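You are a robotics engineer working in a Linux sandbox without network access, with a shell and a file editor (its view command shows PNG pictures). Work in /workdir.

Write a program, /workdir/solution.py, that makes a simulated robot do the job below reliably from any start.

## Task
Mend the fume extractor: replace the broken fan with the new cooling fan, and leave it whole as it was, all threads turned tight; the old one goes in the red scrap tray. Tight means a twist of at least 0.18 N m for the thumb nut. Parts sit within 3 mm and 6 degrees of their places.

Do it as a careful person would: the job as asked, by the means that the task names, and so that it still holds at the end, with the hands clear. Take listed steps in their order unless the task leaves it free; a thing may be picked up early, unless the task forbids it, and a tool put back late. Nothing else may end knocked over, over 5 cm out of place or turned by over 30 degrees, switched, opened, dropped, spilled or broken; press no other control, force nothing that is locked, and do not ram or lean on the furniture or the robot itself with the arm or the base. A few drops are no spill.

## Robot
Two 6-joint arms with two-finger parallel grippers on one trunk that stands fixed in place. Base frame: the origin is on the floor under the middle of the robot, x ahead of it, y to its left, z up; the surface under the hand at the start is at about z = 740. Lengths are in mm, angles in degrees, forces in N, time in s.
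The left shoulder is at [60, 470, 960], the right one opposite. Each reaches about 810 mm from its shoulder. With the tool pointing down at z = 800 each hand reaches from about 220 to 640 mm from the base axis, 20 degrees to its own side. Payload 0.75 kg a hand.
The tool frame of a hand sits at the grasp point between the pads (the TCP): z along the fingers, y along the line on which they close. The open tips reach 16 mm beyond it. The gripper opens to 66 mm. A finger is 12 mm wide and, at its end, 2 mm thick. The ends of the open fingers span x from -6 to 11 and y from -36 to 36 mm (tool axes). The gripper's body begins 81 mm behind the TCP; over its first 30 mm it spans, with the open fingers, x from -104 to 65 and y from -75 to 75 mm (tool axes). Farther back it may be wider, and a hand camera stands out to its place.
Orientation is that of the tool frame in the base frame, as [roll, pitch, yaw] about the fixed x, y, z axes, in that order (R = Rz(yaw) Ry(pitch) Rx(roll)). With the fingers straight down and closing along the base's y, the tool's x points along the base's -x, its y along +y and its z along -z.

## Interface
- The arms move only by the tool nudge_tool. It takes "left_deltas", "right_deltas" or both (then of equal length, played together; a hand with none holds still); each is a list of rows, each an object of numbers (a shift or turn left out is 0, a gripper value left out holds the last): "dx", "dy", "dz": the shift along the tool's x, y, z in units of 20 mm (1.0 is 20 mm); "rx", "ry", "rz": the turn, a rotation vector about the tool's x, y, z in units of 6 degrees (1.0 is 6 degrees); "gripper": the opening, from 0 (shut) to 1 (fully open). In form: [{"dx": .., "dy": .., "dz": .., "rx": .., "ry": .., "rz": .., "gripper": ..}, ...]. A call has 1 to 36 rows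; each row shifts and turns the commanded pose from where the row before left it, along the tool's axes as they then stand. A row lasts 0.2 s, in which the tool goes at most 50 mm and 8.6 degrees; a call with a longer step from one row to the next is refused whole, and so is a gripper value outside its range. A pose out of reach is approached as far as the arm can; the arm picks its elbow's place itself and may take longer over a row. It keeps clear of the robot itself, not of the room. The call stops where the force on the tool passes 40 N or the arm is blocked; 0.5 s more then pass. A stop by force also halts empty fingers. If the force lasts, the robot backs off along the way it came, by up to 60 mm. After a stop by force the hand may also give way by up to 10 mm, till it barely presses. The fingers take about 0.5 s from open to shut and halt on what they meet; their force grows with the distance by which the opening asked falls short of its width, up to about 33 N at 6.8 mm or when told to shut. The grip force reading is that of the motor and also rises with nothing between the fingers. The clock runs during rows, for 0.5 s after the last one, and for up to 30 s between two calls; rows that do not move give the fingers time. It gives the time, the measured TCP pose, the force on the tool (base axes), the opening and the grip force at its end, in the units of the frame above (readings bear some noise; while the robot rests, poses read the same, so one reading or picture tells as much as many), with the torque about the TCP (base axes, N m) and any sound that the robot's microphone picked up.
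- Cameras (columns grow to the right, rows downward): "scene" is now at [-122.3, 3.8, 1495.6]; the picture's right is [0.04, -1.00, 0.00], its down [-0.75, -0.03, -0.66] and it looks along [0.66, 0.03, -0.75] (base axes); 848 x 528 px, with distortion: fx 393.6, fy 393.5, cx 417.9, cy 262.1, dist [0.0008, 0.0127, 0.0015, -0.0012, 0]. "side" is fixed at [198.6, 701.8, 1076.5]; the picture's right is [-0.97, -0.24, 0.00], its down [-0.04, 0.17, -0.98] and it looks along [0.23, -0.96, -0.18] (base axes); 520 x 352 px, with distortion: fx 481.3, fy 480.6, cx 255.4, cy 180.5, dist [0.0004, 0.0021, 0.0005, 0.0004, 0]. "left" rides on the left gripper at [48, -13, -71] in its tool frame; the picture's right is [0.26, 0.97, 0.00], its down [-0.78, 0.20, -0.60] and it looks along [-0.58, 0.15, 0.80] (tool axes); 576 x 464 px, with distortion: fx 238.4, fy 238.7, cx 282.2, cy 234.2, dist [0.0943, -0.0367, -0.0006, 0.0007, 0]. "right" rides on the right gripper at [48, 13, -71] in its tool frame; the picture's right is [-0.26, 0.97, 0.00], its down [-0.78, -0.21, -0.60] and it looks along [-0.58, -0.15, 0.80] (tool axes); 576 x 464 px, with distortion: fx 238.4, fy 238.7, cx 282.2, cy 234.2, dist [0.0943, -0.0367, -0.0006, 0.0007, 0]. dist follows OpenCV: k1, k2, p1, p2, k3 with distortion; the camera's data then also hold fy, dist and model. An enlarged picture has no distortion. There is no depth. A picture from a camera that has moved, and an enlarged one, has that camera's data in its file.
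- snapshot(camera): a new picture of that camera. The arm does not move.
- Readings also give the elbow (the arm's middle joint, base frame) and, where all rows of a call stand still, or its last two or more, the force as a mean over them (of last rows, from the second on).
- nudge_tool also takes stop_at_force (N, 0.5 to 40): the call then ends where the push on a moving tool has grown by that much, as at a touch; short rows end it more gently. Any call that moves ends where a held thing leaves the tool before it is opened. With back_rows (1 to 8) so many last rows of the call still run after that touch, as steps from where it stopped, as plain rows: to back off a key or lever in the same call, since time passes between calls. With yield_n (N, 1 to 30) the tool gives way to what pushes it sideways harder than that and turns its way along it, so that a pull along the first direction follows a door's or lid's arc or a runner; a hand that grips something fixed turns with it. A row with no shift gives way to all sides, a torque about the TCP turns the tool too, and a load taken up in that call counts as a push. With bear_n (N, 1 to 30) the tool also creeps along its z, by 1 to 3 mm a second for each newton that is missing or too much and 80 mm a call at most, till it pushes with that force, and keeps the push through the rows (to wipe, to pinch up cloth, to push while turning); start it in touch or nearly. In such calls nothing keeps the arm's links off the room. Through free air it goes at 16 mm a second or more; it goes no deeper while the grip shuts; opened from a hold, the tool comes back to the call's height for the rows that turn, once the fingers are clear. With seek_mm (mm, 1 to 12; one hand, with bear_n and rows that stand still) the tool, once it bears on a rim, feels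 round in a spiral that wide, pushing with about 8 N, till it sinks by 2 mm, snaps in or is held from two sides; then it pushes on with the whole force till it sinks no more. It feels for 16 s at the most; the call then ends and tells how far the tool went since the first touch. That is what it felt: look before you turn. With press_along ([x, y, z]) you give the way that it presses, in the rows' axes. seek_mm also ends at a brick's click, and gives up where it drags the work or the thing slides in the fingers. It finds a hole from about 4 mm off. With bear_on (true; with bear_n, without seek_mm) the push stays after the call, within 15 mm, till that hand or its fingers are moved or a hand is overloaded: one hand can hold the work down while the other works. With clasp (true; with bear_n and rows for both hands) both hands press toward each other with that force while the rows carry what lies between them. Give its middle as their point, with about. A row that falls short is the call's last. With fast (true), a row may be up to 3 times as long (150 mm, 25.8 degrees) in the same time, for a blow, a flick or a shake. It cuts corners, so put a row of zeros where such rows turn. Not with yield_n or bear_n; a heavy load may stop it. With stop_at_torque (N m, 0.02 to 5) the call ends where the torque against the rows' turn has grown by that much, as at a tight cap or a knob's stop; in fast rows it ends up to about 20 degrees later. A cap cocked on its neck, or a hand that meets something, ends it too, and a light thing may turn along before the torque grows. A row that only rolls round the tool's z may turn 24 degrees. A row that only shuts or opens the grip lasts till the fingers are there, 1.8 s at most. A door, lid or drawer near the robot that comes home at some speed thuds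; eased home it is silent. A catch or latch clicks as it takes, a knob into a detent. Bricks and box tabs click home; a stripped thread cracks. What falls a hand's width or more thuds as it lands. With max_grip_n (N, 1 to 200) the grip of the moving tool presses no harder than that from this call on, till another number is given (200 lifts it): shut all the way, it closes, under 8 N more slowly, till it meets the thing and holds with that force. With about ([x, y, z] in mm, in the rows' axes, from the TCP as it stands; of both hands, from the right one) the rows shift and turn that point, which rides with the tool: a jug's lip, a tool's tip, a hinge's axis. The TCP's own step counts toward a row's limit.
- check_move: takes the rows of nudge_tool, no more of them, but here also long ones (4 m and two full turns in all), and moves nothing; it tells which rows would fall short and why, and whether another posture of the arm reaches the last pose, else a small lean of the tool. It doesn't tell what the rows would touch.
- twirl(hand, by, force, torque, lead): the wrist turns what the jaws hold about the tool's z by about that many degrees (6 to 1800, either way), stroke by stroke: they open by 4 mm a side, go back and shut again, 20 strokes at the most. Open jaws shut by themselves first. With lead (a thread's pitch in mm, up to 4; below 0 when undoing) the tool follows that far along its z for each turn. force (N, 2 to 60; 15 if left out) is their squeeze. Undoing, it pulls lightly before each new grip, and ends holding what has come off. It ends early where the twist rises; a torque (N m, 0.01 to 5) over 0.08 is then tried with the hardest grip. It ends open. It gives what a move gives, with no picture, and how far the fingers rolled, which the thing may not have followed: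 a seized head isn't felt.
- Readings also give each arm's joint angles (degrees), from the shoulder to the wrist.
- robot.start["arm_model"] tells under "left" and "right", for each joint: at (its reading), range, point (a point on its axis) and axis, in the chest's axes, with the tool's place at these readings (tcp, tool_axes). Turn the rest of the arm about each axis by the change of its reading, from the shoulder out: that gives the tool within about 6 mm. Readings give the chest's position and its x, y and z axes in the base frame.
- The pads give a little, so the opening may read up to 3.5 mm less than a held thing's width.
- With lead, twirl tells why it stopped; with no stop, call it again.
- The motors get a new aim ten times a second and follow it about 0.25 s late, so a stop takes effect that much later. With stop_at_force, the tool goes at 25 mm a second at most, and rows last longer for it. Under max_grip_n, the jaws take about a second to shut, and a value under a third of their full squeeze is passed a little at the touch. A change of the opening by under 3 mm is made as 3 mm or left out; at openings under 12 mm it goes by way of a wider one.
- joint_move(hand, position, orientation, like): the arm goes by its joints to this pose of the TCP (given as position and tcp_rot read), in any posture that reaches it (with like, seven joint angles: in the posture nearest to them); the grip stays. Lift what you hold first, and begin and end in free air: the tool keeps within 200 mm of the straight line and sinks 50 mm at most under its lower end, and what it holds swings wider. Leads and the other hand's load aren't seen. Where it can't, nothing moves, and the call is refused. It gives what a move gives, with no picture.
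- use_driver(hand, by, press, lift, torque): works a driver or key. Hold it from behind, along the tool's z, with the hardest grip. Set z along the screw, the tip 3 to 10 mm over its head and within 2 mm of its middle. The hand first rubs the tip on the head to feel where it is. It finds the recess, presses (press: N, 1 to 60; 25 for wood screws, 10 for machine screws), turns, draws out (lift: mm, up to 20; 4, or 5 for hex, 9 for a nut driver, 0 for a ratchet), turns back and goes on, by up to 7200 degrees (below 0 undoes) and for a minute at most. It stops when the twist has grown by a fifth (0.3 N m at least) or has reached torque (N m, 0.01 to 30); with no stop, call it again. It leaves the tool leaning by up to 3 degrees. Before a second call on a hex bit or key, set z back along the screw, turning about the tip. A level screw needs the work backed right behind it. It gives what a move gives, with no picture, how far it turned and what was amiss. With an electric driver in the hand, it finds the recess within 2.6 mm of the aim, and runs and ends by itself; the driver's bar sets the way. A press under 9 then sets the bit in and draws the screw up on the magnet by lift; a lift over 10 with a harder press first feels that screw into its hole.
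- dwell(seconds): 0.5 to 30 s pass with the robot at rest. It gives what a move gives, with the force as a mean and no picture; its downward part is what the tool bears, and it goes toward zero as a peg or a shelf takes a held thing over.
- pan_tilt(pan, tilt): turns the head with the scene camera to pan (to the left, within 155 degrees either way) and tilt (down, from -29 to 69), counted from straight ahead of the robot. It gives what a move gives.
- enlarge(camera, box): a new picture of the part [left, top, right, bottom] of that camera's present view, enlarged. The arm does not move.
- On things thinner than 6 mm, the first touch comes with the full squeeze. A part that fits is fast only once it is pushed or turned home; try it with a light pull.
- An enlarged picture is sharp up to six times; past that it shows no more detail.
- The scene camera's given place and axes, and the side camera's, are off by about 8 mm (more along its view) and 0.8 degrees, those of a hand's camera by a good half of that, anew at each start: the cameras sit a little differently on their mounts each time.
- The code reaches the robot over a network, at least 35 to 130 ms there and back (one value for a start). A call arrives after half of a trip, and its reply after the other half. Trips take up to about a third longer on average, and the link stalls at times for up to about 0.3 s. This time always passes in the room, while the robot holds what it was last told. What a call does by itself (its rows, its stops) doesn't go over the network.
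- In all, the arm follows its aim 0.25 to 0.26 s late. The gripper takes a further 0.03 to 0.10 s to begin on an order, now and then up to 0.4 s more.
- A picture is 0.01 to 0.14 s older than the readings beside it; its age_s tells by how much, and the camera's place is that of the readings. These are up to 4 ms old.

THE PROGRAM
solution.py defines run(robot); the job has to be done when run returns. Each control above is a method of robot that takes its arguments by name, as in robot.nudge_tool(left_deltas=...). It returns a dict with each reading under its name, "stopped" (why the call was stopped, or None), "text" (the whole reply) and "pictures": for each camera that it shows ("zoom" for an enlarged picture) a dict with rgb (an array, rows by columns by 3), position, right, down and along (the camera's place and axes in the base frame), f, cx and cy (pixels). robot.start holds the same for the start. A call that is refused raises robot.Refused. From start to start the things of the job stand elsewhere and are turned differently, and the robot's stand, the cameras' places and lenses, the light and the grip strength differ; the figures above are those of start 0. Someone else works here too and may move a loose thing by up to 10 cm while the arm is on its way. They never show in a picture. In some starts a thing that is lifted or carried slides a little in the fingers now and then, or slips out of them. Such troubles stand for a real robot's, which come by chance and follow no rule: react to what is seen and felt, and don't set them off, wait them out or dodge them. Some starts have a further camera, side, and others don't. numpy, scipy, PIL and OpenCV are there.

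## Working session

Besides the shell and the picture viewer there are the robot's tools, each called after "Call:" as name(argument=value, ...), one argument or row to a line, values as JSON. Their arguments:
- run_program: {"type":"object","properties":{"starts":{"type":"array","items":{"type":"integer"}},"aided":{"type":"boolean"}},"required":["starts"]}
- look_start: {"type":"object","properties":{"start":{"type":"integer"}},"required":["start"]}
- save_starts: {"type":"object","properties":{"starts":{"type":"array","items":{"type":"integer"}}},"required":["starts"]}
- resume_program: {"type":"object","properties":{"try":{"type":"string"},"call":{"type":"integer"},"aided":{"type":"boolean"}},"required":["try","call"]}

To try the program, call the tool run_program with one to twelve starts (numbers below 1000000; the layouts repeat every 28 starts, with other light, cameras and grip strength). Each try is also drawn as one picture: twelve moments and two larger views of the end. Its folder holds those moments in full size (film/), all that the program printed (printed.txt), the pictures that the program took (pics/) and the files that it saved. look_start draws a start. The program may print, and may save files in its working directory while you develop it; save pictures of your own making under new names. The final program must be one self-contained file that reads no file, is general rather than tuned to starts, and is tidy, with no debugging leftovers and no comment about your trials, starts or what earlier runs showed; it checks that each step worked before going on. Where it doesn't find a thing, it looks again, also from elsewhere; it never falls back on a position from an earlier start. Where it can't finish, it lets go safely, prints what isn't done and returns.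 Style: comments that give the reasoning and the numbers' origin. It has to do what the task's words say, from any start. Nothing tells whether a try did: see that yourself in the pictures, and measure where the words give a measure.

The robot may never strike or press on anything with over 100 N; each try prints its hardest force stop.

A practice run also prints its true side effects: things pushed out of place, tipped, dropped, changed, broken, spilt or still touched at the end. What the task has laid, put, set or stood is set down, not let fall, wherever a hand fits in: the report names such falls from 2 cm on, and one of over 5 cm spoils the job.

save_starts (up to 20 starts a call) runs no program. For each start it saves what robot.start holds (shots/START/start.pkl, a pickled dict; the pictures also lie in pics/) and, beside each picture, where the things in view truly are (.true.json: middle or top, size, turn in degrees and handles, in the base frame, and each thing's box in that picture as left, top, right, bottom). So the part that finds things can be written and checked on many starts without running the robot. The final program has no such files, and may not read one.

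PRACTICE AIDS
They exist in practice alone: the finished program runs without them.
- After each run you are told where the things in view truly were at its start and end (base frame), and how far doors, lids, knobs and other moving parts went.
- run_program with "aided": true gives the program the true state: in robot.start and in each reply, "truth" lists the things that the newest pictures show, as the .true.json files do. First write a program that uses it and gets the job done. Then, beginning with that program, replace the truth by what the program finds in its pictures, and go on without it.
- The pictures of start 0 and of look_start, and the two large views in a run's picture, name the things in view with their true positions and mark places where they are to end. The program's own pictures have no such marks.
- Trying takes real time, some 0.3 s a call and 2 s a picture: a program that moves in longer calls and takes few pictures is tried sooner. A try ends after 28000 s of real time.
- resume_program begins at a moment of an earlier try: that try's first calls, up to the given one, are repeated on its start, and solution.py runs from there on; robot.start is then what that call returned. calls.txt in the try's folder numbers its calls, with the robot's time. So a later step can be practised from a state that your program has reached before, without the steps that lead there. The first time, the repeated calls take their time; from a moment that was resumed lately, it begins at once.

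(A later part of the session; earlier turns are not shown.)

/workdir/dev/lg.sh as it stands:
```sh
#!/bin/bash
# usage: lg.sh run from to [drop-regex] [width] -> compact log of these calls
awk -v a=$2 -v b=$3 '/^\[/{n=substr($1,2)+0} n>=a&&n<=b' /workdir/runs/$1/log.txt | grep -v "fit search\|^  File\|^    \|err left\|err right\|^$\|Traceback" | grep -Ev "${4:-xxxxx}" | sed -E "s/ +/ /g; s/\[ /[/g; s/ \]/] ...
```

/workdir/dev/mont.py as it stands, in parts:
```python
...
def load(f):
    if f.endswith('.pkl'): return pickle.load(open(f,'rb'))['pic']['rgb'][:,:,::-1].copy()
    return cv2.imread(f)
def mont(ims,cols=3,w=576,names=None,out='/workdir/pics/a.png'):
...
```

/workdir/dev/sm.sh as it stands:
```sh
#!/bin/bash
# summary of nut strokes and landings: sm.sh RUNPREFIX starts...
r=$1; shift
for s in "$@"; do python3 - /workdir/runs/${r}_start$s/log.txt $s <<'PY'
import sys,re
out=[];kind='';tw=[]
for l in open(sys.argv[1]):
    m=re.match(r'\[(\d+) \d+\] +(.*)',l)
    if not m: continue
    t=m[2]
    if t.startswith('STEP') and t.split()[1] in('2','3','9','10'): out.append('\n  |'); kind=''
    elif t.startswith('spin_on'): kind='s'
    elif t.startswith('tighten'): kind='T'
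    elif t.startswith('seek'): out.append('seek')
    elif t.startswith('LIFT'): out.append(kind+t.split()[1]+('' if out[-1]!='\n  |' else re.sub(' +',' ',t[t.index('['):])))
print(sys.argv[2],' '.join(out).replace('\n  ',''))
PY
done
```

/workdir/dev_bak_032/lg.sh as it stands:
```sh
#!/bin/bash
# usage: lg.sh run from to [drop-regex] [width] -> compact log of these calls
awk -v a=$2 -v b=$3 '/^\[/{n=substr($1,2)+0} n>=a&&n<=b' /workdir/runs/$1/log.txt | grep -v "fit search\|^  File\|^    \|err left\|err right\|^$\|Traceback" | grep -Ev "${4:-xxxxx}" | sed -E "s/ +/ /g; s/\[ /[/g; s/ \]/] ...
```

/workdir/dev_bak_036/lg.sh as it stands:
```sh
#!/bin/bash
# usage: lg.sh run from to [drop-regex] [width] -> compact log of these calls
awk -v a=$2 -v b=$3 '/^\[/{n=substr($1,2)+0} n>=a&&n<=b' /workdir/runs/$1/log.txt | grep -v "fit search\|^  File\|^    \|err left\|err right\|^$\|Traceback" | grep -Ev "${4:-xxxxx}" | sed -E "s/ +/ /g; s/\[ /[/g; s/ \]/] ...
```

Call:
run_program(
  starts=[14,17,18,19,21,22,23,24,25,26,27,34],
  aided=true,
)

```text
start 14: the program ran to its end; ended at 390 s after 199 calls; force stops 0; side effects: none; picture: runs/039_start14/film.png
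truly, at the start (base frame, mm): fume extractor base middle [481.0, 97.0, 797.0], turned 5.0 degrees; cooling fan middle [524.0, -121.0, 756.0], turned 145.0 degrees; fan shroud middle [481.0, 97.0, 800.0], turned 5.0 degrees; carbon filter middle [481.0, 97.0, 818.0], turned 5.0 degrees; intake grille middle [481.0, 97.0, 830.0], turned 5.0 degrees; thumb nut middle [416.0, 91.0, 842.0], turned 5.0 degrees; thumb nut middle [546.0, 102.0, 842.0], turned 5.0 degrees; red scrap tray top [673.0, -178.0, 752.0], turned 165.0 degrees; grey parts board middle [555.0, 74.0, 744.0], turned -45.0 degrees; orange cloth middle [373.0, 552.0, 766.0], its own corners [[263.0, 501.0, 741.0], [380.0, 582.0, 741.0], [528.0, 597.0, 741.0], [304.0, 541.0, 800.0]], 19% lying open; fume extractor leaflet middle [746.0, 265.0, 873.0], turned -45.0 degrees
truly, at the end (base frame, mm): fume extractor base middle [433.0, 122.0, 797.0], turned 34.0 degrees; cooling fan middle [412.0, 108.0, 798.0], turned 34.0 degrees; cooling fan middle [524.0, -121.0, 756.0], turned 145.0 degrees; fan shroud middle [368.0, 280.0, 760.0], turned 45.0 degrees; carbon filter middle [368.0, 280.0, 778.0], turned 45.0 degrees; intake grille middle [367.0, 280.0, 790.0], turned 45.0 degrees; thumb nut middle [285.0, 167.0, 755.0], turned 178.0 degrees; thumb nut middle [537.0, 251.0, 755.0], turned -111.0 degrees; broken fan middle [673.0, -177.0, 762.0], turned 120.0 degrees; red scrap tray top [673.0, -178.0, 752.0], turned 165.0 degrees; orange cloth middle [373.0, 552.0, 766.0], its own corners [[263.0, 501.0, 741.0], [380.0, 582.0, 741.0], [528.0, 597.0, 741.0], [304.0, 541.0, 800.0]], 19% lying open
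1@18 2@31 3@78 4@133 5@152 6@155 7@194 Trying again, since no hand can take the new fan.
Trying again, since no hand can take the new fan.
Trying again, since no hand can take the new fan.
Trying again, since no hand can take the new fan.
FAILED 7 fit the new fan 199 Trouble('no hand can take the new fan')
extractor[453 133 748  34] scrap[ 691 -171  748  164] cover[388 291 748  44] new[ 543 -110  746   55] broken[ 692 -170  754  119] sound[432 119 788  34] thumb[305 180 748 -45] thumb[555 260 748  45]

start 17: the program ran to its end; ended at 818 s after 529 calls; force stops 0; side effects: none; picture: runs/039_start17/film.png
truly, at the start (base frame, mm): fume extractor base middle [410.0, -45.0, 797.0], turned -37.0 degrees; cooling fan middle [309.0, -208.0, 758.0], turned 50.0 degrees; fan shroud middle [410.0, -45.0, 800.0], turned -37.0 degrees; carbon filter middle [410.0, -45.0, 818.0], turned -37.0 degrees; intake grille middle [410.0, -45.0, 830.0], turned -37.0 degrees; thumb nut middle [359.0, -6.0, 842.0], turned -37.0 degrees; thumb nut middle [462.0, -85.0, 842.0], turned -37.0 degrees; red scrap tray top [460.0, -342.0, 752.0], turned -90.0 degrees; red scrap tray middle [460.0, -342.0, 763.0], turned -90.0 degrees; grey parts board middle [399.0, -98.0, 744.0], turned -90.0 degrees; fume extractor leaflet middle [664.0, -76.0, 873.0], turned -90.0 degrees
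truly, at the end (base frame, mm): fume extractor base middle [404.0, -42.0, 797.0], turned -39.0 degrees; cooling fan middle [423.0, -58.0, 798.0], turned 141.0 degrees; fan shroud middle [405.0, -42.0, 800.0], turned -40.0 degrees; carbon filter middle [405.0, -42.0, 818.0], turned -40.0 degrees; intake grille middle [405.0, -42.0, 830.0], turned -40.0 degrees; thumb nut middle [353.0, -1.0, 842.0], turned -5.0 degrees; thumb nut middle [454.0, -83.0, 842.0], turned 57.0 degrees; broken fan middle [461.0, -341.0, 762.0], turned -164.0 degrees; red scrap tray top [460.0, -342.0, 752.0], turned -90.0 degrees; red scrap tray middle [460.0, -342.0, 763.0], turned -90.0 degrees; orange cloth middle [604.0, 427.0, 766.0], its own corners [[490.0, 469.0, 741.0], [630.0, 443.0, 741.0], [746.0, 349.0, 741.0], [548.0, 468.0, 800.0]], 19% lying open; grey parts board middle [399.0, -98.0, 744.0], turned -90.0 degrees
1@18 2@30 3@77 4@123 5@141 6@144 7@163 8@200 9@250 10@379 11@512 12@526 13@529

start 18: the program ran to its end; ended at 941 s after 627 calls; force stops 0; side effects: none; picture: runs/039_start18/film.png
truly, at the start (base frame, mm): fume extractor base middle [471.0, -80.0, 797.0], turned -107.0 degrees; cooling fan middle [336.0, -162.0, 758.0], turned -168.0 degrees; fan shroud middle [471.0, -80.0, 800.0], turned -107.0 degrees; carbon filter middle [471.0, -80.0, 818.0], turned -107.0 degrees; intake grille middle [471.0, -80.0, 830.0], turned -107.0 degrees; thumb nut middle [490.0, -18.0, 842.0], turned -107.0 degrees; thumb nut middle [451.0, -142.0, 842.0], turned -107.0 degrees; red scrap tray top [455.0, -324.0, 752.0], turned 113.0 degrees; red scrap tray middle [455.0, -324.0, 763.0], turned 113.0 degrees; grey parts board middle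 [438.0, -118.0, 744.0], turned -89.0 degrees; fume extractor leaflet middle [711.0, -95.0, 873.0], turned -89.0 degrees
truly, at the end (base frame, mm): fume extractor base middle [467.0, -80.0, 797.0], turned -106.0 degrees; cooling fan middle [460.0, -104.0, 798.0], turned -106.0 degrees; fan shroud middle [467.0, -79.0, 800.0], turned -106.0 degrees; carbon filter middle [467.0, -79.0, 818.0], turned -106.0 degrees; intake grille middle [467.0, -79.0, 830.0], turned -106.0 degrees; thumb nut middle [485.0, -17.0, 842.0], turned -144.0 degrees; thumb nut middle [449.0, -143.0, 842.0], turned -8.0 degrees; broken fan middle [455.0, -324.0, 762.0], turned -157.0 degrees; red scrap tray top [455.0, -324.0, 752.0], turned 113.0 degrees; red scrap tray middle [455.0, -324.0, 763.0], turned 113.0 degrees; orange cloth middle [654.0, 377.0, 766.0], its own corners [[540.0, 419.0, 741.0], [680.0, 393.0, 741.0], [796.0, 299.0, 741.0], [598.0, 418.0, 800.0]], 19% lying open; grey parts board middle [438.0, -118.0, 744.0], turned -89.0 degrees
1@18 2@29 3@73 4@118 5@137 6@140 7@158 8@190 9@322 10@459 Trying again, since the right hand was stopped: stopped in row 6 (right hand): the held thing left the tool; the commanded pose is now the measured one.
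11@611 12@624 13@627

start 19: the program ran to its end; ended at 923 s after 639 calls; force stops 0; side effects: none; picture: runs/039_start19/film.png
truly, at the start (base frame, mm): fume extractor base middle [408.0, -42.0, 797.0], turned -111.0 degrees; cooling fan middle [309.0, -230.0, 758.0], turned 122.0 degrees; fan shroud middle [408.0, -42.0, 800.0], turned -111.0 degrees; carbon filter middle [408.0, -42.0, 818.0], turned -111.0 degrees; intake grille middle [408.0, -42.0, 830.0], turned -111.0 degrees; thumb nut middle [432.0, 19.0, 842.0], turned -111.0 degrees; thumb nut middle [385.0, -102.0, 842.0], turned -111.0 degrees; red scrap tray top [346.0, -364.0, 752.0], turned 169.0 degrees; grey parts board middle [380.0, -88.0, 744.0], turned -89.0 degrees; fume extractor leaflet middle [651.0, -62.0, 873.0], turned -90.0 degrees; red scrap tray middle [346.0, -364.0, 763.0], turned 169.0 degrees; orange cloth middle [604.0, 377.0, 766.0], its own corners [[490.0, 419.0, 741.0], [630.0, 393.0, 741.0], [746.0, 299.0, 741.0], [548.0, 418.0, 800.0]], 19% lying open
truly, at the end (base frame, mm): fume extractor base middle [408.0, -42.0, 797.0], turned -111.0 degrees; cooling fan middle [399.0, -66.0, 798.0], turned 159.0 degrees; fan shroud middle [409.0, -42.0, 800.0], turned -111.0 degrees; carbon filter middle [409.0, -42.0, 818.0], turned -111.0 degrees; intake grille middle [409.0, -42.0, 830.0], turned -111.0 degrees; thumb nut middle [432.0, 18.0, 842.0], turned 72.0 degrees; thumb nut middle [385.0, -103.0, 842.0], turned -141.0 degrees; broken fan middle [338.0, -360.0, 762.0], turned -161.0 degrees; red scrap tray top [347.0, -363.0, 752.0], turned 169.0 degrees; red scrap tray middle [347.0, -363.0, 763.0], turned 169.0 degrees; orange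 cloth middle [604.0, 377.0, 766.0], its own corners [[490.0, 419.0, 741.0], [630.0, 393.0, 741.0], [746.0, 299.0, 741.0], [548.0, 418.0, 800.0]], 19% lying open; grey parts board middle [380.0, -88.0, 744.0], turned -89.0 degrees
1@18 2@29 3@78 4@122 5@141 6@144 7@165 8@203 9@346 10@470 Trying again, since the right hand was stopped: stopped in row 9 (right hand): the held thing left the tool; the commanded pose is now the measured one.
11@625 12@636 13@639

start 21: the program ran to its end; ended at 418 s after 200 calls; force stops 0; side effects: none; picture: runs/039_start21/film.png
truly, at the start (base frame, mm): fume extractor base middle [496.0, 93.0, 797.0], turned -18.0 degrees; cooling fan middle [452.0, -41.0, 757.0], turned -26.0 degrees; fan shroud middle [496.0, 93.0, 800.0], turned -18.0 degrees; carbon filter middle [496.0, 93.0, 818.0], turned -18.0 degrees; intake grille middle [496.0, 93.0, 830.0], turned -18.0 degrees; thumb nut middle [434.0, 113.0, 842.0], turned -18.0 degrees; thumb nut middle [558.0, 74.0, 842.0], turned -18.0 degrees; red scrap tray top [608.0, -130.0, 752.0], turned 83.0 degrees; grey parts board middle [484.0, 145.0, 744.0], turned -45.0 degrees; red scrap tray middle [608.0, -130.0, 763.0], turned 83.0 degrees; fume extractor leaflet middle [691.0, 313.0, 873.0], turned -44.0 degrees
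truly, at the end (base frame, mm): fume extractor base middle [414.0, 146.0, 797.0], turned -9.0 degrees; cooling fan middle [389.0, 150.0, 798.0], turned -9.0 degrees; cooling fan middle [227.0, 227.0, 758.0], turned -48.0 degrees; fan shroud middle [398.0, 365.0, 760.0], turned -44.0 degrees; carbon filter middle [398.0, 366.0, 778.0], turned -44.0 degrees; intake grille middle [399.0, 366.0, 790.0], turned -44.0 degrees; thumb nut middle [345.0, 282.0, 755.0], turned -130.0 degrees; thumb nut middle [487.0, 256.0, 755.0], turned -168.0 degrees; broken fan middle [611.0, -129.0, 762.0], turned -143.0 degrees; red scrap tray top [608.0, -130.0, 752.0], turned 83.0 degrees; grey parts board middle [484.0, 145.0, 744.0], turned -45.0 degrees; orange cloth middle [302.0, 623.0, 766.0], its own corners [[192.0, 572.0, 741.0], [309.0, 653.0, 741.0], [457.0, 668.0, 741.0], [233.0, 612.0, 800.0]], 19% lying open
1@18 2@29 3@78 4@118 5@136 6@139 7@176 Trying again, since nudge_tool was refused: row 1 steps farther than a row can; nothing moved.
FAILED 7 fit the new fan 200 Trouble('nudge_tool was refused: row 1 steps farther than a row can; nothing moved')
extractor[404 131 748 169] scrap[ 596 -143  748   81] cover[397 353 748 134] new[233 221 748  42] broken[ 599 -142  754   36] sound[379 136 788 169] thumb[ 481  239  748 -106] thumb[341 268 748 -75]

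start 22: the program ran to its end; ended at 931 s after 610 calls; force stops 0; side effects: none; picture: runs/039_start22/film.png
truly, at the start (base frame, mm): fume extractor base middle [442.0, -82.0, 797.0], turned -51.0 degrees; cooling fan middle [313.0, -246.0, 758.0], turned -23.0 degrees; fan shroud middle [442.0, -82.0, 800.0], turned -51.0 degrees; carbon filter middle [442.0, -82.0, 818.0], turned -51.0 degrees; intake grille middle [442.0, -82.0, 830.0], turned -51.0 degrees; thumb nut middle [401.0, -31.0, 842.0], turned -51.0 degrees; thumb nut middle [483.0, -132.0, 842.0], turned -51.0 degrees; red scrap tray top [461.0, -334.0, 752.0], turned -89.0 degrees; grey parts board middle [397.0, -90.0, 744.0], turned -89.0 degrees; red scrap tray middle [461.0, -334.0, 763.0], turned -89.0 degrees; fume extractor leaflet middle [665.0, -90.0, 873.0], turned -90.0 degrees
truly, at the end (base frame, mm): fume extractor base middle [441.0, -85.0, 797.0], turned -52.0 degrees; cooling fan middle [456.0, -105.0, 798.0], turned 38.0 degrees; fan shroud middle [440.0, -84.0, 800.0], turned -52.0 degrees; carbon filter middle [441.0, -85.0, 818.0], turned -52.0 degrees; intake grille middle [441.0, -85.0, 830.0], turned -52.0 degrees; thumb nut middle [401.0, -33.0, 842.0], turned -170.0 degrees; thumb nut middle [480.0, -136.0, 842.0], turned 66.0 degrees; broken fan middle [463.0, -338.0, 762.0], turned -165.0 degrees; red scrap tray top [461.0, -334.0, 752.0], turned -89.0 degrees; red scrap tray middle [461.0, -334.0, 763.0], turned -89.0 degrees; orange cloth middle [604.0, 377.0, 766.0], its own corners [[490.0, 419.0, 741.0], [630.0, 393.0, 741.0], [746.0, 299.0, 741.0], [548.0, 418.0, 800.0]], 19% lying open; grey parts board middle [397.0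, -90.0, 744.0], turned -89.0 degrees
1@18 2@29 3@76 4@123 5@143 6@146 7@164 8@202 9@326 10@466 11@596 12@607 13@610

start 23: the program ran to its end; ended at 972 s after 636 calls; force stops 0; side effects: none; picture: runs/039_start23/film.png
truly, at the start (base frame, mm): fume extractor base middle [421.0, 7.0, 797.0], turned -77.0 degrees; cooling fan middle [305.0, -115.0, 758.0], turned 70.0 degrees; fan shroud middle [421.0, 7.0, 800.0], turned -77.0 degrees; carbon filter middle [421.0, 7.0, 818.0], turned -77.0 degrees; intake grille middle [421.0, 7.0, 830.0], turned -77.0 degrees; thumb nut middle [406.0, 70.0, 842.0], turned -77.0 degrees; thumb nut middle [436.0, -56.0, 842.0], turned -77.0 degrees; red scrap tray top [503.0, -285.0, 752.0], turned -91.0 degrees; grey parts board middle [447.0, -39.0, 744.0], turned -91.0 degrees; red scrap tray middle [503.0, -285.0, 763.0], turned -91.0 degrees; fume extractor leaflet middle [715.0, -40.0, 873.0], turned -90.0 degrees
truly, at the end (base frame, mm): fume extractor base middle [419.0, 9.0, 797.0], turned -79.0 degrees; cooling fan middle [424.0, -16.0, 798.0], turned -169.0 degrees; fan shroud middle [419.0, 10.0, 800.0], turned -79.0 degrees; carbon filter middle [419.0, 10.0, 818.0], turned -79.0 degrees; intake grille middle [419.0, 10.0, 830.0], turned -79.0 degrees; thumb nut middle [406.0, 73.0, 842.0], turned -175.0 degrees; thumb nut middle [432.0, -54.0, 842.0], turned -4.0 degrees; broken fan middle [502.0, -285.0, 762.0], turned 29.0 degrees; red scrap tray top [503.0, -285.0, 752.0], turned -91.0 degrees; red scrap tray middle [503.0, -285.0, 763.0], turned -91.0 degrees; orange cloth middle [654.0, 427.0, 766.0], its own corners [[540.0, 469.0, 741.0], [680.0, 443.0, 741.0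], [796.0, 349.0, 741.0], [598.0, 468.0, 800.0]], 19% lying open
1@18 2@32 3@80 4@126 5@145 6@148 7@166 8@200 9@328 Trying again, since the left hand was stopped: stopped in row 5 (left hand): the held thing left the tool; the commanded pose is now the measured one.
10@477 11@619 12@633 13@636

start 24: the program ran to its end; ended at 837 s after 548 calls; force stops 0; side effects: none; picture: runs/039_start24/film.png
truly, at the start (base frame, mm): fume extractor base middle [443.0, 94.0, 797.0], turned -106.0 degrees; cooling fan middle [334.0, -110.0, 757.0], turned 50.0 degrees; fan shroud middle [443.0, 94.0, 800.0], turned -106.0 degrees; carbon filter middle [443.0, 94.0, 818.0], turned -106.0 degrees; intake grille middle [443.0, 94.0, 830.0], turned -106.0 degrees; thumb nut middle [461.0, 157.0, 842.0], turned -106.0 degrees; thumb nut middle [425.0, 31.0, 842.0], turned -106.0 degrees; red scrap tray top [424.0, -264.0, 752.0], turned 25.0 degrees; grey parts board middle [488.0, -14.0, 744.0], turned -89.0 degrees; red scrap tray middle [424.0, -264.0, 763.0], turned 25.0 degrees
truly, at the end (base frame, mm): fume extractor base middle [441.0, 92.0, 797.0], turned -106.0 degrees; cooling fan middle [434.0, 68.0, 798.0], turned 75.0 degrees; fan shroud middle [442.0, 92.0, 800.0], turned -106.0 degrees; carbon filter middle [442.0, 92.0, 818.0], turned -106.0 degrees; intake grille middle [442.0, 92.0, 830.0], turned -106.0 degrees; thumb nut middle [459.0, 155.0, 842.0], turned 125.0 degrees; thumb nut middle [424.0, 30.0, 842.0], turned 94.0 degrees; broken fan middle [424.0, -266.0, 762.0], turned 24.0 degrees; red scrap tray top [424.0, -264.0, 752.0], turned 25.0 degrees; red scrap tray middle [424.0, -264.0, 763.0], turned 25.0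 degrees; orange cloth middle [704.0, 427.0, 766.0], its own corners [[590.0, 469.0, 741.0], [730.0, 443.0, 741.0], [846.0, 349.0, 741.0], [648.0, 468.0, 800.0]], 19% lying open
1@18 2@41 3@87 4@137 5@155 6@158 7@177 8@217 9@279 10@406 11@533 12@545 13@548

start 25: the program ran to its end; ended at 848 s after 548 calls; force stops 0; side effects: none; picture: runs/039_start25/film.png
truly, at the start (base frame, mm): fume extractor base middle [434.0, 6.0, 797.0], turned -56.0 degrees; cooling fan middle [370.0, -172.0, 758.0], turned 40.0 degrees; fan shroud middle [434.0, 6.0, 800.0], turned -56.0 degrees; carbon filter middle [434.0, 6.0, 818.0], turned -56.0 degrees; intake grille middle [434.0, 6.0, 830.0], turned -56.0 degrees; thumb nut middle [398.0, 60.0, 842.0], turned -56.0 degrees; thumb nut middle [471.0, -48.0, 842.0], turned -56.0 degrees; red scrap tray top [509.0, -316.0, 752.0], turned -89.0 degrees; grey parts board middle [445.0, -72.0, 744.0], turned -89.0 degrees; red scrap tray middle [509.0, -316.0, 763.0], turned -89.0 degrees
truly, at the end (base frame, mm): fume extractor base middle [425.0, 7.0, 797.0], turned -60.0 degrees; cooling fan middle [438.0, -15.0, 798.0], turned -149.0 degrees; fan shroud middle [425.0, 6.0, 800.0], turned -60.0 degrees; carbon filter middle [425.0, 6.0, 818.0], turned -60.0 degrees; intake grille middle [424.0, 6.0, 830.0], turned -60.0 degrees; thumb nut middle [392.0, 63.0, 842.0], turned 96.0 degrees; thumb nut middle [458.0, -50.0, 842.0], turned 51.0 degrees; broken fan middle [503.0, -317.0, 762.0], turned -164.0 degrees; red scrap tray top [509.0, -316.0, 752.0], turned -89.0 degrees; red scrap tray middle [509.0, -316.0, 763.0], turned -89.0 degrees; orange cloth middle [654.0, 427.0, 766.0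], its own corners [[540.0, 469.0, 741.0], [680.0, 443.0, 741.0], [796.0, 349.0, 741.0], [598.0, 468.0, 800.0]], 19% lying open; grey parts board middle [445.0, -72.0, 744.0], turned -89.0 degrees
1@18 2@33 3@79 4@127 5@147 6@150 7@168 8@203 9@259 10@394 11@532 12@545 13@548

start 26: the program ran to its end; ended at 860 s after 560 calls; force stops 0; side effects: none; picture: runs/039_start26/film.png
truly, at the start (base frame, mm): fume extractor base middle [388.0, 56.0, 797.0], turned -89.0 degrees; cooling fan middle [532.0, -107.0, 758.0], turned -169.0 degrees; fan shroud middle [388.0, 56.0, 800.0], turned -89.0 degrees; carbon filter middle [388.0, 56.0, 818.0], turned -89.0 degrees; intake grille middle [388.0, 56.0, 830.0], turned -89.0 degrees; thumb nut middle [387.0, 121.0, 842.0], turned -89.0 degrees; thumb nut middle [388.0, -9.0, 842.0], turned -89.0 degrees; red scrap tray top [502.0, -325.0, 752.0], turned -89.0 degrees; grey parts board middle [436.0, -81.0, 744.0], turned -89.0 degrees; red scrap tray middle [502.0, -325.0, 763.0], turned -89.0 degrees; fume extractor leaflet middle [716.0, -55.0, 873.0], turned -89.0 degrees
truly, at the end (base frame, mm): fume extractor base middle [383.0, 58.0, 797.0], turned -89.0 degrees; cooling fan middle [383.0, 33.0, 798.0], turned -89.0 degrees; fan shroud middle [383.0, 58.0, 800.0], turned -89.0 degrees; carbon filter middle [383.0, 58.0, 818.0], turned -89.0 degrees; intake grille middle [383.0, 58.0, 830.0], turned -89.0 degrees; thumb nut middle [382.0, 123.0, 842.0], turned -14.0 degrees; thumb nut middle [384.0, -7.0, 842.0], turned 26.0 degrees; broken fan middle [503.0, -326.0, 762.0], turned -164.0 degrees; red scrap tray top [502.0, -324.0, 752.0], turned -89.0 degrees; red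 scrap tray middle [502.0, -324.0, 763.0], turned -89.0 degrees; orange cloth middle [654.0, 377.0, 766.0], its own corners [[540.0, 419.0, 741.0], [680.0, 393.0, 741.0], [796.0, 299.0, 741.0], [598.0, 418.0, 800.0]], 19% lying open; grey parts board middle [436.0, -81.0, 744.0], turned -89.0 degrees
1@18 2@30 3@73 4@124 5@144 6@147 7@165 8@201 9@279 10@409 11@543 12@557 13@560

start 27: the program ran to its end; ended at 931 s after 638 calls; force stops 0; side effects: none; picture: runs/039_start27/film.png
truly, at the start (base frame, mm): fume extractor base middle [454.0, -79.0, 797.0], turned -58.0 degrees; cooling fan middle [298.0, -116.0, 758.0], turned 84.0 degrees; fan shroud middle [454.0, -79.0, 800.0], turned -58.0 degrees; carbon filter middle [454.0, -79.0, 818.0], turned -58.0 degrees; intake grille middle [454.0, -79.0, 830.0], turned -58.0 degrees; thumb nut middle [419.0, -24.0, 842.0], turned -58.0 degrees; thumb nut middle [489.0, -134.0, 842.0], turned -58.0 degrees; red scrap tray top [410.0, -310.0, 752.0], turned -77.0 degrees; grey parts board middle [447.0, -52.0, 744.0], turned -91.0 degrees; red scrap tray middle [410.0, -310.0, 763.0], turned -77.0 degrees; fume extractor leaflet middle [718.0, 4.0, 873.0], turned -90.0 degrees
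truly, at the end (base frame, mm): fume extractor base middle [447.0, -75.0, 797.0], turned -59.0 degrees; cooling fan middle [460.0, -97.0, 798.0], turned 121.0 degrees; fan shroud middle [448.0, -76.0, 800.0], turned -59.0 degrees; carbon filter middle [448.0, -76.0, 818.0], turned -59.0 degrees; intake grille middle [448.0, -76.0, 830.0], turned -59.0 degrees; thumb nut middle [414.0, -19.0, 842.0], turned 113.0 degrees; thumb nut middle [481.0, -131.0, 842.0], turned -49.0 degrees; broken fan middle [411.0, -310.0, 762.0], turned -151.0 degrees; red scrap tray top [410.0, -310.0, 752.0], turned -77.0 degrees; red scrap tray middle [410.0, -310.0, 763.0], turned -77.0 degrees; orange cloth middle [654.0, 427.0, 766.0], its own corners [[540.0, 469.0, 741.0], [680.0, 443.0, 741.0], [796.0, 349.0, 741.0], [598.0, 468.0, 800.0]], 19% lying open
1@18 2@29 3@74 4@117 5@135 6@138 7@157 8@193 9@249 10@384 Trying again, since the right hand can't reach [411. -60. 880.].
11@624 12@635 13@638

start 34: the program ran to its end; ended at 839 s after 537 calls; force stops 0; side effects: none; picture: runs/039_start34/film.png
truly, at the start (base frame, mm): fume extractor base middle [400.0, -75.0, 797.0], turned -74.0 degrees; cooling fan middle [331.0, -223.0, 758.0], turned -81.0 degrees; fan shroud middle [400.0, -75.0, 800.0], turned -74.0 degrees; carbon filter middle [400.0, -75.0, 818.0], turned -74.0 degrees; intake grille middle [400.0, -75.0, 830.0], turned -74.0 degrees; thumb nut middle [383.0, -12.0, 842.0], turned -74.0 degrees; thumb nut middle [418.0, -137.0, 842.0], turned -74.0 degrees; red scrap tray top [509.0, -297.0, 752.0], turned -90.0 degrees; grey parts board middle [449.0, -52.0, 744.0], turned -90.0 degrees; red scrap tray middle [509.0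, -297.0, 763.0], turned -90.0 degrees
truly, at the end (base frame, mm): fume extractor base middle [399.0, -81.0, 797.0], turned -75.0 degrees; cooling fan middle [405.0, -106.0, 798.0], turned 15.0 degrees; fan shroud middle [400.0, -81.0, 800.0], turned -76.0 degrees; carbon filter middle [400.0, -81.0, 818.0], turned -75.0 degrees; intake grille middle [400.0, -81.0, 830.0], turned -75.0 degrees; thumb nut middle [383.0, -18.0, 842.0], turned 27.0 degrees; thumb nut middle [416.0, -144.0, 842.0], turned 25.0 degrees; broken fan middle [508.0, -301.0, 762.0], turned -165.0 degrees; red scrap tray top [509.0, -297.0, 752.0], turned -90.0 degrees; red scrap tray middle [509.0, -297.0, 763.0], turned -90.0 degrees; orange cloth middle [654.0, 427.0, 766.0], its own corners [[540.0, 469.0, 741.0], [680.0, 443.0, 741.0], [796.0, 349.0, 741.0], [598.0, 468.0, 800.0]], 19% lying open
1@18 2@31 3@75 4@119 5@137 6@140 7@158 8@195 9@254 10@383 11@523 12@534 13@537
```

```bash
cd /workdir/dev; cat > cl.sh <<'EOF'
#!/bin/bash
# cover log: run from to
/workdir/dev/lg.sh $1 $2 $3 "fit find_load" 150 | python3 -c "
import sys,re
prev='';mv=[];rel=''
for l in sys.stdin:
    l=l.strip()
    m=re.match(r'(\d+) fit watch_cover (\S+) (\S+) (\d+)',l)
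    if m: prev+=' %s%s'%(m[2][0],m[3][2:] if m[3][0]=='0' else '99'); continue
    if ' rel ' in l: print(' '.join(mv),'=>',l,prev); prev='';mv=[]; continue
    m=re.match(r'(\d+) [lr] \d+ \[\S+ \S+ (\S+)\] F \[\S+ \S+ (\S+)\]',l)
    if m: mv.append(m[2][1:]+('(%s)'%m[3] if float(m[3])>6 else '')); continue
    if ' T ' in l: continue
    print(l[:100])
"
EOF
chmod +x cl.sh; ./cl.sh 039_start18 204 322; ./cl.sh 039_start19 216 346
```

```text
 => 204 rel [-0.7 1.1 72.4 0.6 0.3 0.2]  e86 c95 e76 c99
204 land right
72.5 72.4 => 208 rel [-1. 0.8 61.6 0.1 0.5 -0.2]  e86 c96 e74 c99
73.2 => 211 rel [-0.2 0.6 62.4 0.1 0.5 -0.2]  e86 c96 e75 c99
71.7 70.3 65.8 => 216 rel [-1.6 0.7 54.7 0.4 1.1 -0.]  e81 c94 e73 c99
216 land right
36.8 => 219 rel [0.8 -0.8 24.6 -0.1 -0.4 0.3]  e92 c92 e78 c87
33.8 => 222 rel [-0.9 0.8 21.9 0.1 -0. 0.1]  e96 c91 e81 c88
33.5 => 225 rel [-0.8 0.7 21.6 0.1 -0.1 0.]  e96 c91 e82 c89
33.3 => 228 rel [-0.9 0. 21.5 -0.2 0.1 0.]  e95 c91 e83 c88
33. => 231 rel [-0.8 -1.4 17.2 1. 1.9 -1.6]  e96 c91 e83 c88
31.3 => 234 rel [1.1 0.2 19.4 0.5 -0.9 0.9]  e96 c90 e80 c89
36.3 => 237 rel [-0.3 -0.1 23.6 0.5 -0.9 1.]  e93 c92 e82 c88
38.2 => 240 rel [1. 0.1 25.6 0.3 -1. 0.]  e92 c92 e78 c87
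39.7 => 243 rel [1.1 0.4 27.8 0. -0.8 -0.]  e89 c92 e80 c85
40.4 => 246 rel [0.3 -0. 28.1 -0. -1. 0.1]  e86 c92 e80 c88
41.4 39.5 39.6 38.8 36.5 35.5 34.5 31.9 31.7 30.7 29.4 26.7 => 260 rel [-3.4 1.3 14.6 1.7 5.1 -2.9]  e99 c94 e83 c89
39.3 34.2 34.2 => 265 rel [1.1 0.7 24.2 -0.9 -3.5 0.3]  e95 c93 e80 c84
34.6 => 268 rel [1. 0.2 23.8 -0.9 -3.7 0.4]  e94 c93 e85 c85
37.1 => 271 rel [0.7 0.7 25.8 -0.4 -4. 0.1]  e94 c93 e81 c88
37.4 => 274 rel [0.6 0.5 25.9 -0.7 -2.8 -0.4]  e92 c92 e81 c88
37.8 => 277 rel [0.6 0.7 26.9 -0.4 -4. 0.1]  e90 c93 e80 c88
38.5 38.6 38.5 38.5 38.4 33.7 33.3 33.3 32.8 31.6 30.6 29.3 => 291 rel [0.7 1.1 18.1 -0.2 -2.9 -0.2]  e99 c92 e83 c82
37.9 37.9 => 295 rel [-0.4 -0.2 27.1 -0.3 -0. -0.2]  e91 c95 e80 c86
37.6 => 298 rel [0.7 -0.6 25.9 -0.1 -0.6 0.1]  e91 c96 e79 c89
37.6 => 301 rel [1. -1. 25.3 -0.1 -1. 0.2]  e92 c93 e78 c87
37.4 => 304 rel [-0.6 -0.4 25.5 -0.2 -0.2 0.2]  e91 c93 e78 c89
37.4 => 307 rel [0.7 -0.9 25.2 -0.1 -0.6 0.]  e92 c93 e79 c88
35.9 34.6 32.7 32.3 32.1 31.5 28.2 => 316 rel [0.6 -0.6 16.6 -0.4 0.1 -0.]  e93 c89 e80 c88
11.3(8.3) => 319 rel [-4.5 3. 2.9 1.5 7.2 -4.5]  e97 c82 e85 c91
319 release right cover extractor
320 r 2 [66] [342.7 -2.7 811.3] F [-1.7 -2.5 -0.5] Tz 0.02 gap 66.0
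322 DONE extractor[341 11 748 81] scrap[453 -315 748 113] cover[341 11 788 81] new[337 -15 788 81] b
322 STEP 9 screw on the first nut
322 choose thumb nut ('left', 'lean 0', [array([453. , 141.7, 748. , 30.6]), array([350.8, 74.8, 835
322 grasp left thumb nut
86.3 99.5 83.2 09.5 => 222 rel [1.6 4.9 70.7 0.1 -0.9 0.2]  e70 c83 e78 c94
222 land left
71.9 76. => 226 rel [-0.6 0.3 63. 0.2 0.7 -0.2]  e69 c82 e77 c99
73. 73.1 73. 69.2 66. => 233 rel [-1.3 -0.2 53.3 0.6 0.2 0.]  e60 c82 e77 c99
233 land left
34.1 34.3 => 237 rel [-1.3 2.5 24.4 -2. -0.5 0.4]  e65 c99 e88 c84
32.7 => 240 rel [-2.5 0.8 22.3 -2.7 -0.4 0.5]  e66 c99 e86 c84
33. => 243 rel [-3. 1. 22.9 -3.1 -0.2 0.1]  e66 c99 e85 c86
34.3 => 246 rel [-2.1 1. 24.6 -3.2 -1.4 0.7]  e66 c99 e87 c85
35.3 => 249 rel [-1.6 1. 25.6 -3.8 -1.5 0.4]  e64 c99 e86 c83
35.8 35.7 35.4 35.3 34.9 34.9 34.9 34.9 34.7 34.6 32.8(6.8) => 262 rel [-2.3 0.8 25.6 -5.9 -1.3 0.4]  e62 c99 e85 c88
36.9 31.2 31.2 => 267 rel [-1.6 2.8 22.6 1.1 -0.5 1.1]  e65 c86 e89 c82
30. => 270 rel [-3.8 2.2 21.3 0. -0.1 0.5]  e65 c90 e90 c84
28.7 => 273 rel [-3.8 2.1 20.9 -0.8 -0.4 0.2]  e66 c90 e88 c89
28.1 => 276 rel [-1.8 0.8 19.9 -1.7 -1.6 0.5]  e81 c90 e91 c88
27.5 => 279 rel [-2.9 1.4 20.3 -1.7 -1.6 0.6]  e66 c89 e89 c88
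27.4 27.2 27.2 27.2 26.8 26.7 26.2 => 288 rel [-0.6 1.3 20.5 -4.5 -5.6 0.6]  e62 c99 e88 c80
38.6 32.6 => 292 rel [-1.3 1.8 22.8 0.6 0.5 0.8]  e59 c86 e88 c79
32.3 => 295 rel [-1.7 2. 22.9 0.5 1. 0.7]  e62 c89 e88 c79
32.5 => 298 rel [-1.3 2. 23.2 0.3 0.3 0.8]  e61 c89 e89 c79
33.8 => 301 rel [-3. 3.1 26.9 -0.5 -0.7 1.2]  e63 c89 e88 c79
35.5 => 304 rel [-2.4 4.9 29.4 -1.8 -2.8 1.5]  e62 c89 e76 c80
36.1 34.9 33.9 33.2 32.1 31.3 31.2 31.(7.2) 31.(9.5) 30.9(6.4) 30.5(7.3) 30.7(9.3) 30.6(11.4) 30.5(16.8) => 320 rel [-3.9 2.2 28.4 -7. -3.8 0.4]  e65 c99 e71 c91
33.5 27.7 28. => 325 rel [-2.1 2.9 20.9 1.3 3.9 -1.3]  e74 c82 e75 c72
27.3 => 328 rel [-4.1 -0.1 15.5 0.8 5.4 -2.8]  e83 c82 e74 c78
26.6 => 331 rel [-5.4 3.1 22.3 -1.9 -1.8 -0.3]  e54 e78 c81
26.6 => 334 rel [-9.6 -1.8 30.1 -1.6 1.2 -1.2]  e53 e74 c81
27.8 => 337 rel [-0.3 0.5 18.2 -0.2 -2.8 -0.1]  e63 c80 e91 c79
26.1 => 340 rel [0.8 -2.3 12.5 -0.4 -0.8 -1.5]  e91 c81 e97 c85
12.5 => 343 rel [0.8 -0.4 -1.4 -0.8 2.7 -1.9]  e92 c88 e97 c86
343 release left cover extractor
344 l 2 [66] [323.3 -23.6 812.9] F [-2.8 5.7 -1.5] Tz 0.0 gap 65.9
346 DONE extractor[337 -30 748 71] scrap[357 -368 748 168] cover[337 -30 788 71] new[329 -54 788 71]
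346 STEP 9 screw on the first nut
346 choose thumb nut ('left', 'lean 0', [array([290.7, 132.6, 748. , -58.9]), array([358.4, 31.4, 83
346 grasp left thumb nut
```

```bash
cd /workdir/dev; ./sm.sh 039 17 18 19 22 23 24 25 26 27 34; for s in 18 19 23; do n=$(grep "left the tool" ../runs/039_start$s/log.txt | head -1 | sed -E 's/^\[([0-9]+).*/\1/'); ./lg.sh 039_start$s $((n-4)) $((n+1)) "xxx" 130 | sed -E 's/(filter|grille|fan|tray|shroud|broken)\[\S+ ?//g'; echo; done
```

```text
17 | 0.0[-0. 0.] 0.8 1.5 2.3 3.1 4.0 4.8 5.7 5.7 5.7 | 0.0[-0.1 -0. ] 0.7 1.5 2.3 3.0 3.6 4.4 5.2 5.5 6.0 | 5.8[0.8 0.7] s5.1 s4.1 s3.4 s2.4 s1.9 T0.6 T-0.3 T-0.6 | 5.8[ 1.3 -0.1] s5.5 s4.7 s4.9 s3.2 s2.2 T2.4 T2.0 T2.5
18 | 0.0[ 0.2 -0.1] 0.8 1.5 2.2 3.0 4.0 4.5 5.5 5.6 6.3 | 0.0[ 0. -0.1] 1.0 1.9 2.7 3.4 4.4 5.3 6.1 7.1 | seek 5.8 s5.2 s4.4 s3.3 s2.5 s1.4 T1.1 T-0.0 T-0.5 | seek 5.8 s5.1 s4.4 s3.7 s2.8 s1.7 T1.0 T0.0 T0.1
19 | 0.0[0.2 0. ] 0.9 1.5 2.3 3.1 3.9 4.8 5.4 5.1 6.4 | 0.0[ 0. -0.1] 1.5 2.5 3.0 4.0 4.6 5.5 6.2 6.6 seek | 5.8[-0.6 -0.8] s4.7 s4.0 s4.0 s3.4 s3.0 T1.6 T1.2 T1.5 | 5.8[-0.5 -0.3] s4.9 s4.3 s3.2 s2.5 s1.8 T0.6 T-0.1 T-0.4
22 | 0.0[ 0.1 -0. ] 0.7 1.6 2.5 3.3 4.1 4.9 5.6 6.7 6.1 | 0.0[-0.1 0. ] 0.6 1.4 2.3 3.2 3.9 4.7 5.4 5.5 6.5 | 5.8[0.2 0.3] s5.0 s4.2 s3.4 s3.0 s1.8 T0.7 T-0.2 T-0.2 | 5.8[ 0.2 -0.1] s5.5 s4.8 s4.0 s3.2 s2.4 T1.4 T0.8 T0.4
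23 | 0.0[ 0.2 -0.1] 1.0 1.5 2.4 3.2 4.0 4.9 5.7 5.7 5.8 | -0.0[-0. -0.1] 0.8 1.7 2.5 3.3 4.2 4.9 5.8 6.3 | 5.8[-0.3 -0.2] s5.1 s3.6 s3.0 s2.1 s1.4 T0.3 T-0.4 T-0.6 | 5.8[-0.5 -0.1] s5.6 s4.8 s3.9 s3.2 s2.5 T1.6 T0.7 T0.5
24 | 0.0[0.2 0. ] 0.6 1.6 2.3 3.0 3.8 4.7 5.4 5.5 5.9 | -0.0[-0. -0.] 0.7 1.6 2.4 3.1 3.8 4.5 5.4 5.4 5.4 | 5.8[-0.4 -0. ] s4.9 s4.2 s3.5 s2.8 s1.9 T1.0 T0.4 T0.8 | 5.8[-0.2 0.1] s5.4 s4.5 s3.6 s2.8 s1.9 T1.2 T0.2 T-0.1
25 | 0.0[ 0.2 -0.1] 0.7 1.6 2.2 3.1 4.1 4.6 5.5 5.5 6.5 | -0.0[-0. -0.1] 0.8 1.6 2.4 3.3 4.1 4.9 5.6 6.0 6.1 | 5.8[0.7 0.6] s5.0 s4.1 s3.1 s2.3 s1.4 T0.7 T-0.2 T-0.5 | 5.8[ 1.1 -0.8] s5.8 s4.8 s4.1 s3.3 s1.9 T0.9 T0.3 T0.4
26 | 0.0[ 0.2 -0. ] 0.7 1.4 2.2 3.1 3.9 4.6 5.3 5.5 5.5 | 0.0[-0. -0.1] 0.8 1.5 2.3 3.1 4.0 4.8 5.6 6.2 6.3 | 5.8[-0.1 -0.2] s4.7 s3.8 s3.1 s2.2 s1.7 T0.7 T0.2 T-0.3 | 5.8[ 0. -0.4] s5.3 s4.6 s3.6 s3.0 s2.1 T0.8 T-0.0 T-0.2
27 | 0.0[ 0.2 -0.1] 0.9 1.7 2.4 3.1 3.9 4.8 5.6 5.8 5.5 | 0.0[-0.1 -0.1] 0.8 1.7 2.6 3.6 4.4 5.1 5.9 6.6 | 5.8[0.6 0.5] s5.1 s4.2 s3.4 s2.5 s1.7 T0.7 T0.3 T0.0 | 5.8[1. 0.5] s5.6 s4.8 T3.6 T3.1 T2.4 T1.3 T0.6 T0.1
34 | 0.0[ 0.3 -0.1] 0.8 1.6 2.5 3.1 4.0 4.9 5.5 6.0 5.6 | -0.0[-0. -0.] 0.8 1.6 2.4 3.2 4.1 4.9 5.7 6.3 5.8 | 5.8[-0.1 -0.2] s4.9 s4.3 s3.4 s2.5 s1.4 T1.3 T0.4 T0.2 | 5.8[-0.1 1. ] s5.3 s3.8 s3.5 s2.1 s1.9 T0.7 T-0.1 T-0.5
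468 r 4 [458. -112.3 769.2] F [0.1 -1. 1.7] Tz 0.02 gap 38.0 
469 r 2 [0] [459.2 -111.7 770.7] F [-4. -4.6 0.2] Tz 0.0 gap 24.8 
469 lift right
470 r 5 [460.6 -110.4 784.] F [-0.3 -0.2 -5.] Tz 0.04 gap 24.8 
471 fit find_load thumb nut 0.89 54 [3.4 -1.6 0.6 -1.3 -0.1 0.]
471 T nut[459,-108,770]/-10/2
472 r 14 [462.9 -109.1 891.2] F [2.3 1.9 0.7] Tz 0.03 gap 0.0 ['stopped in row 6 (right hand): the held thing left the tool']
473 let_go

477 r 5 [417.8 -132.5 766.1] F [0.3 0.5 2.8] Tz -0.01 gap 37.7 
478 r 2 [0] [418.4 -132.1 767.3] F [-2.6 -2.3 0.3] Tz 0.02 gap 24.4 
478 lift right
479 r 6 [418.6 -130.6 783.1] F [0.6 0.8 -3.9] Tz 0.04 gap 24.4 
480 fit find_load thumb nut 0.98 56 [0. 1. 1.2 0.1 0.6 0.]
480 T nut[416,-135,772]/-22/0
481 r 14 [382.6 -112.9 904.8] F [-3.5 -4.6 -1.6] Tz -0.01 gap 0.0 ['heard: thud', 'stopped in row 9 (right hand): the held thing l
482 let_go

335 l 2 [467.2 116.8 785.5] F [-0.2 -0.1 1.5] Tz -0.05 gap 38.2 
336 l 2 [469.2 116.7 784.7] F [1.8 -0.8 2.6] Tz 0.0 gap 38.2 
337 l 4 [469.4 116.3 771.4] F [-3.7 3.3 1.4] Tz 0.03 gap 38.2 
338 l 2 [0] [469.9 116.8 771.3] F [2.2 -0.5 0.4] Tz 0.0 gap 24.1 
338 lift left
339 l 5 [471.6 115.7 789.6] F [1.9 -1.4 0.3] Tz -0.01 gap 0.0 ['stopped in row 5 (left hand): the held thing left the tool']
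340 let_go
```

```bash
cd /workdir/dev; grep -n "^ *47[01]\b" ../runs/039_start18/calls.txt | cut -c1-200; ls ../runs/039_start18/pics | grep -c png; ls ../runs/039_start18/pics | grep png | sed -n '1,3p;175,180p'; cat mont.py
```

```text
470:470 704.0 s nudge_tool
471:471 704.1 s snapshot
168
000_left.png
000_right.png
000_scene.png
import sys,pickle,cv2,numpy as np,os
def load(f):
    if f.endswith('.pkl'): return pickle.load(open(f,'rb'))['pic']['rgb'][:,:,::-1].copy()
    return cv2.imread(f)
def mont(ims,cols=3,w=576,names=None,out='/workdir/pics/a.png'):
    o=[]
    for i,im in enumerate(ims):
        s=w/im.shape[1]; im=cv2.resize(im,None,fx=s,fy=s,interpolation=cv2.INTER_AREA if s<1 else cv2.INTER_CUBIC)
        if names: cv2.putText(im,names[i],(4,16),0,0.55,(0,255,255),1)
        o.append(im)
    h=max(i.shape[0] for i in o)
    o=[np.pad(i,((0,h-i.shape[0]),(0,max(0,w-i.shape[1])),(0,0)))[:,:w] for i in o]
    while len(o)%cols: o.append(o[0]*0)
    cv2.imwrite(out,np.vstack([np.hstack(o[r:r+cols]) for r in range(0,len(o),cols)]))
if __name__=='__main__':
    cols=int(sys.argv[1]); w=int(sys.argv[2]); fs=sys.argv[3:]
    mont([load(f) for f in fs],cols,w,[os.path.basename(f) for f in fs])
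```

```bash
cd /workdir/dev; cat > pic.py <<'EOF'
# pic.py cols width run:call ...  -> montage of the pictures taken at these calls
import sys,glob,re
from mont import *
ims=[];names=[]
for a in sys.argv[3:]:
    run,call=a.split(':'); k=0; found=None
    for l in open('/workdir/runs/%s/calls.txt'%run):
        w=l.split()
        if len(w)>3 and w[3] in('snapshot','enlarge'):
            k+=1
            if int(w[0])>=int(call): found=k; break
    f=sorted(glob.glob('/workdir/runs/%s/pics/%03d_*.png'%(run,found)))[0]
    ims.append(load(f)); names.append(a+' '+f.split('/')[-1])
mont(ims,int(sys.argv[1]),int(sys.argv[2]),names)
EOF
ls ../runs/039_start18/pics | grep png | sed -n '4,7p;165,168p'; grep -c "snapshot\|enlarge" ../runs/039_start18/calls.txt; python3 pic.py 2 700 039_start18:471 039_start19:480
```

```text
000_side.png
007_scene.png
008_zoom.png
009_zoom.png
663_right.png
665_right.png
673_right.png
676_zoom.png
164Traceback (most recent call last):
  File "/workdir/dev/pic.py", line 12, in <module>
    f=sorted(glob.glob('/workdir/runs/%s/pics/%03d_*.png'%(run,found)))[0]
      ~~~~~~~~~~~~~~~~~~~~~~~~~~~~~~~~~~~~~~~~~~~~~~~~~~~~~~~~~~~~~~~~~^^^
IndexError: list index out of range
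```

View /workdir/pics/a.png

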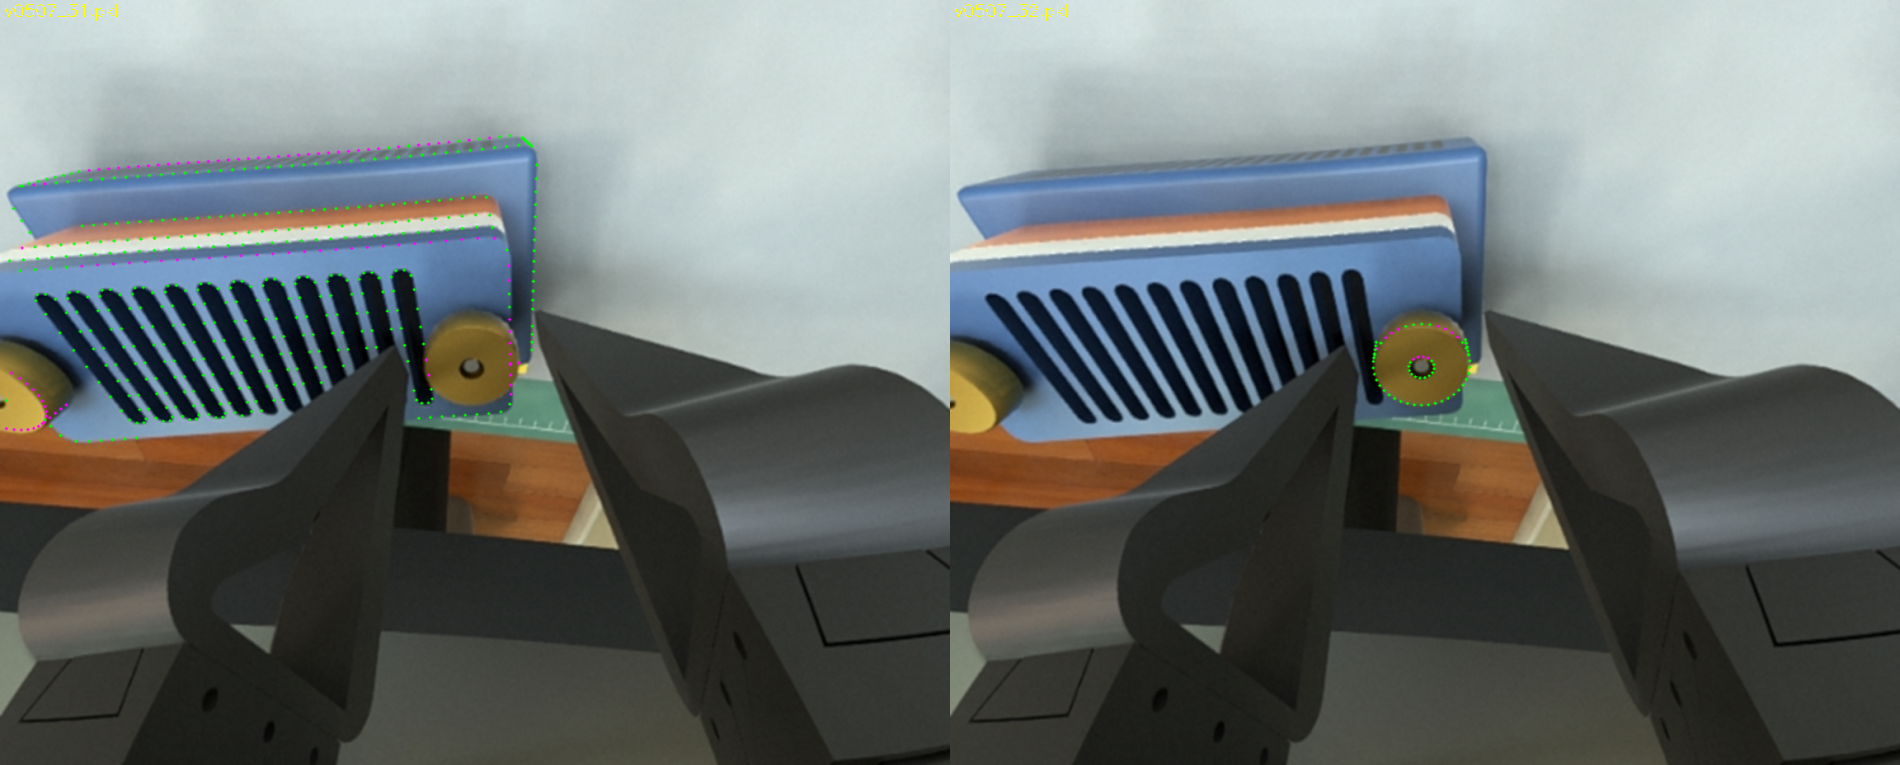

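```bash
cd /workdir/dev; sed -i "s|    f=sorted(glob.glob.*|    f=[x for x in sorted(glob.glob('/workdir/runs/%s/pics/*.png'%run),key=lambda x:int(x.split('/')[-1].split('_')[0])) if '/000_' not in x][found-1]|" pic.py; python3 pic.py 3 520 039_start18:471 039_start19:480 039_start23:334
```

```text
(no output)
```

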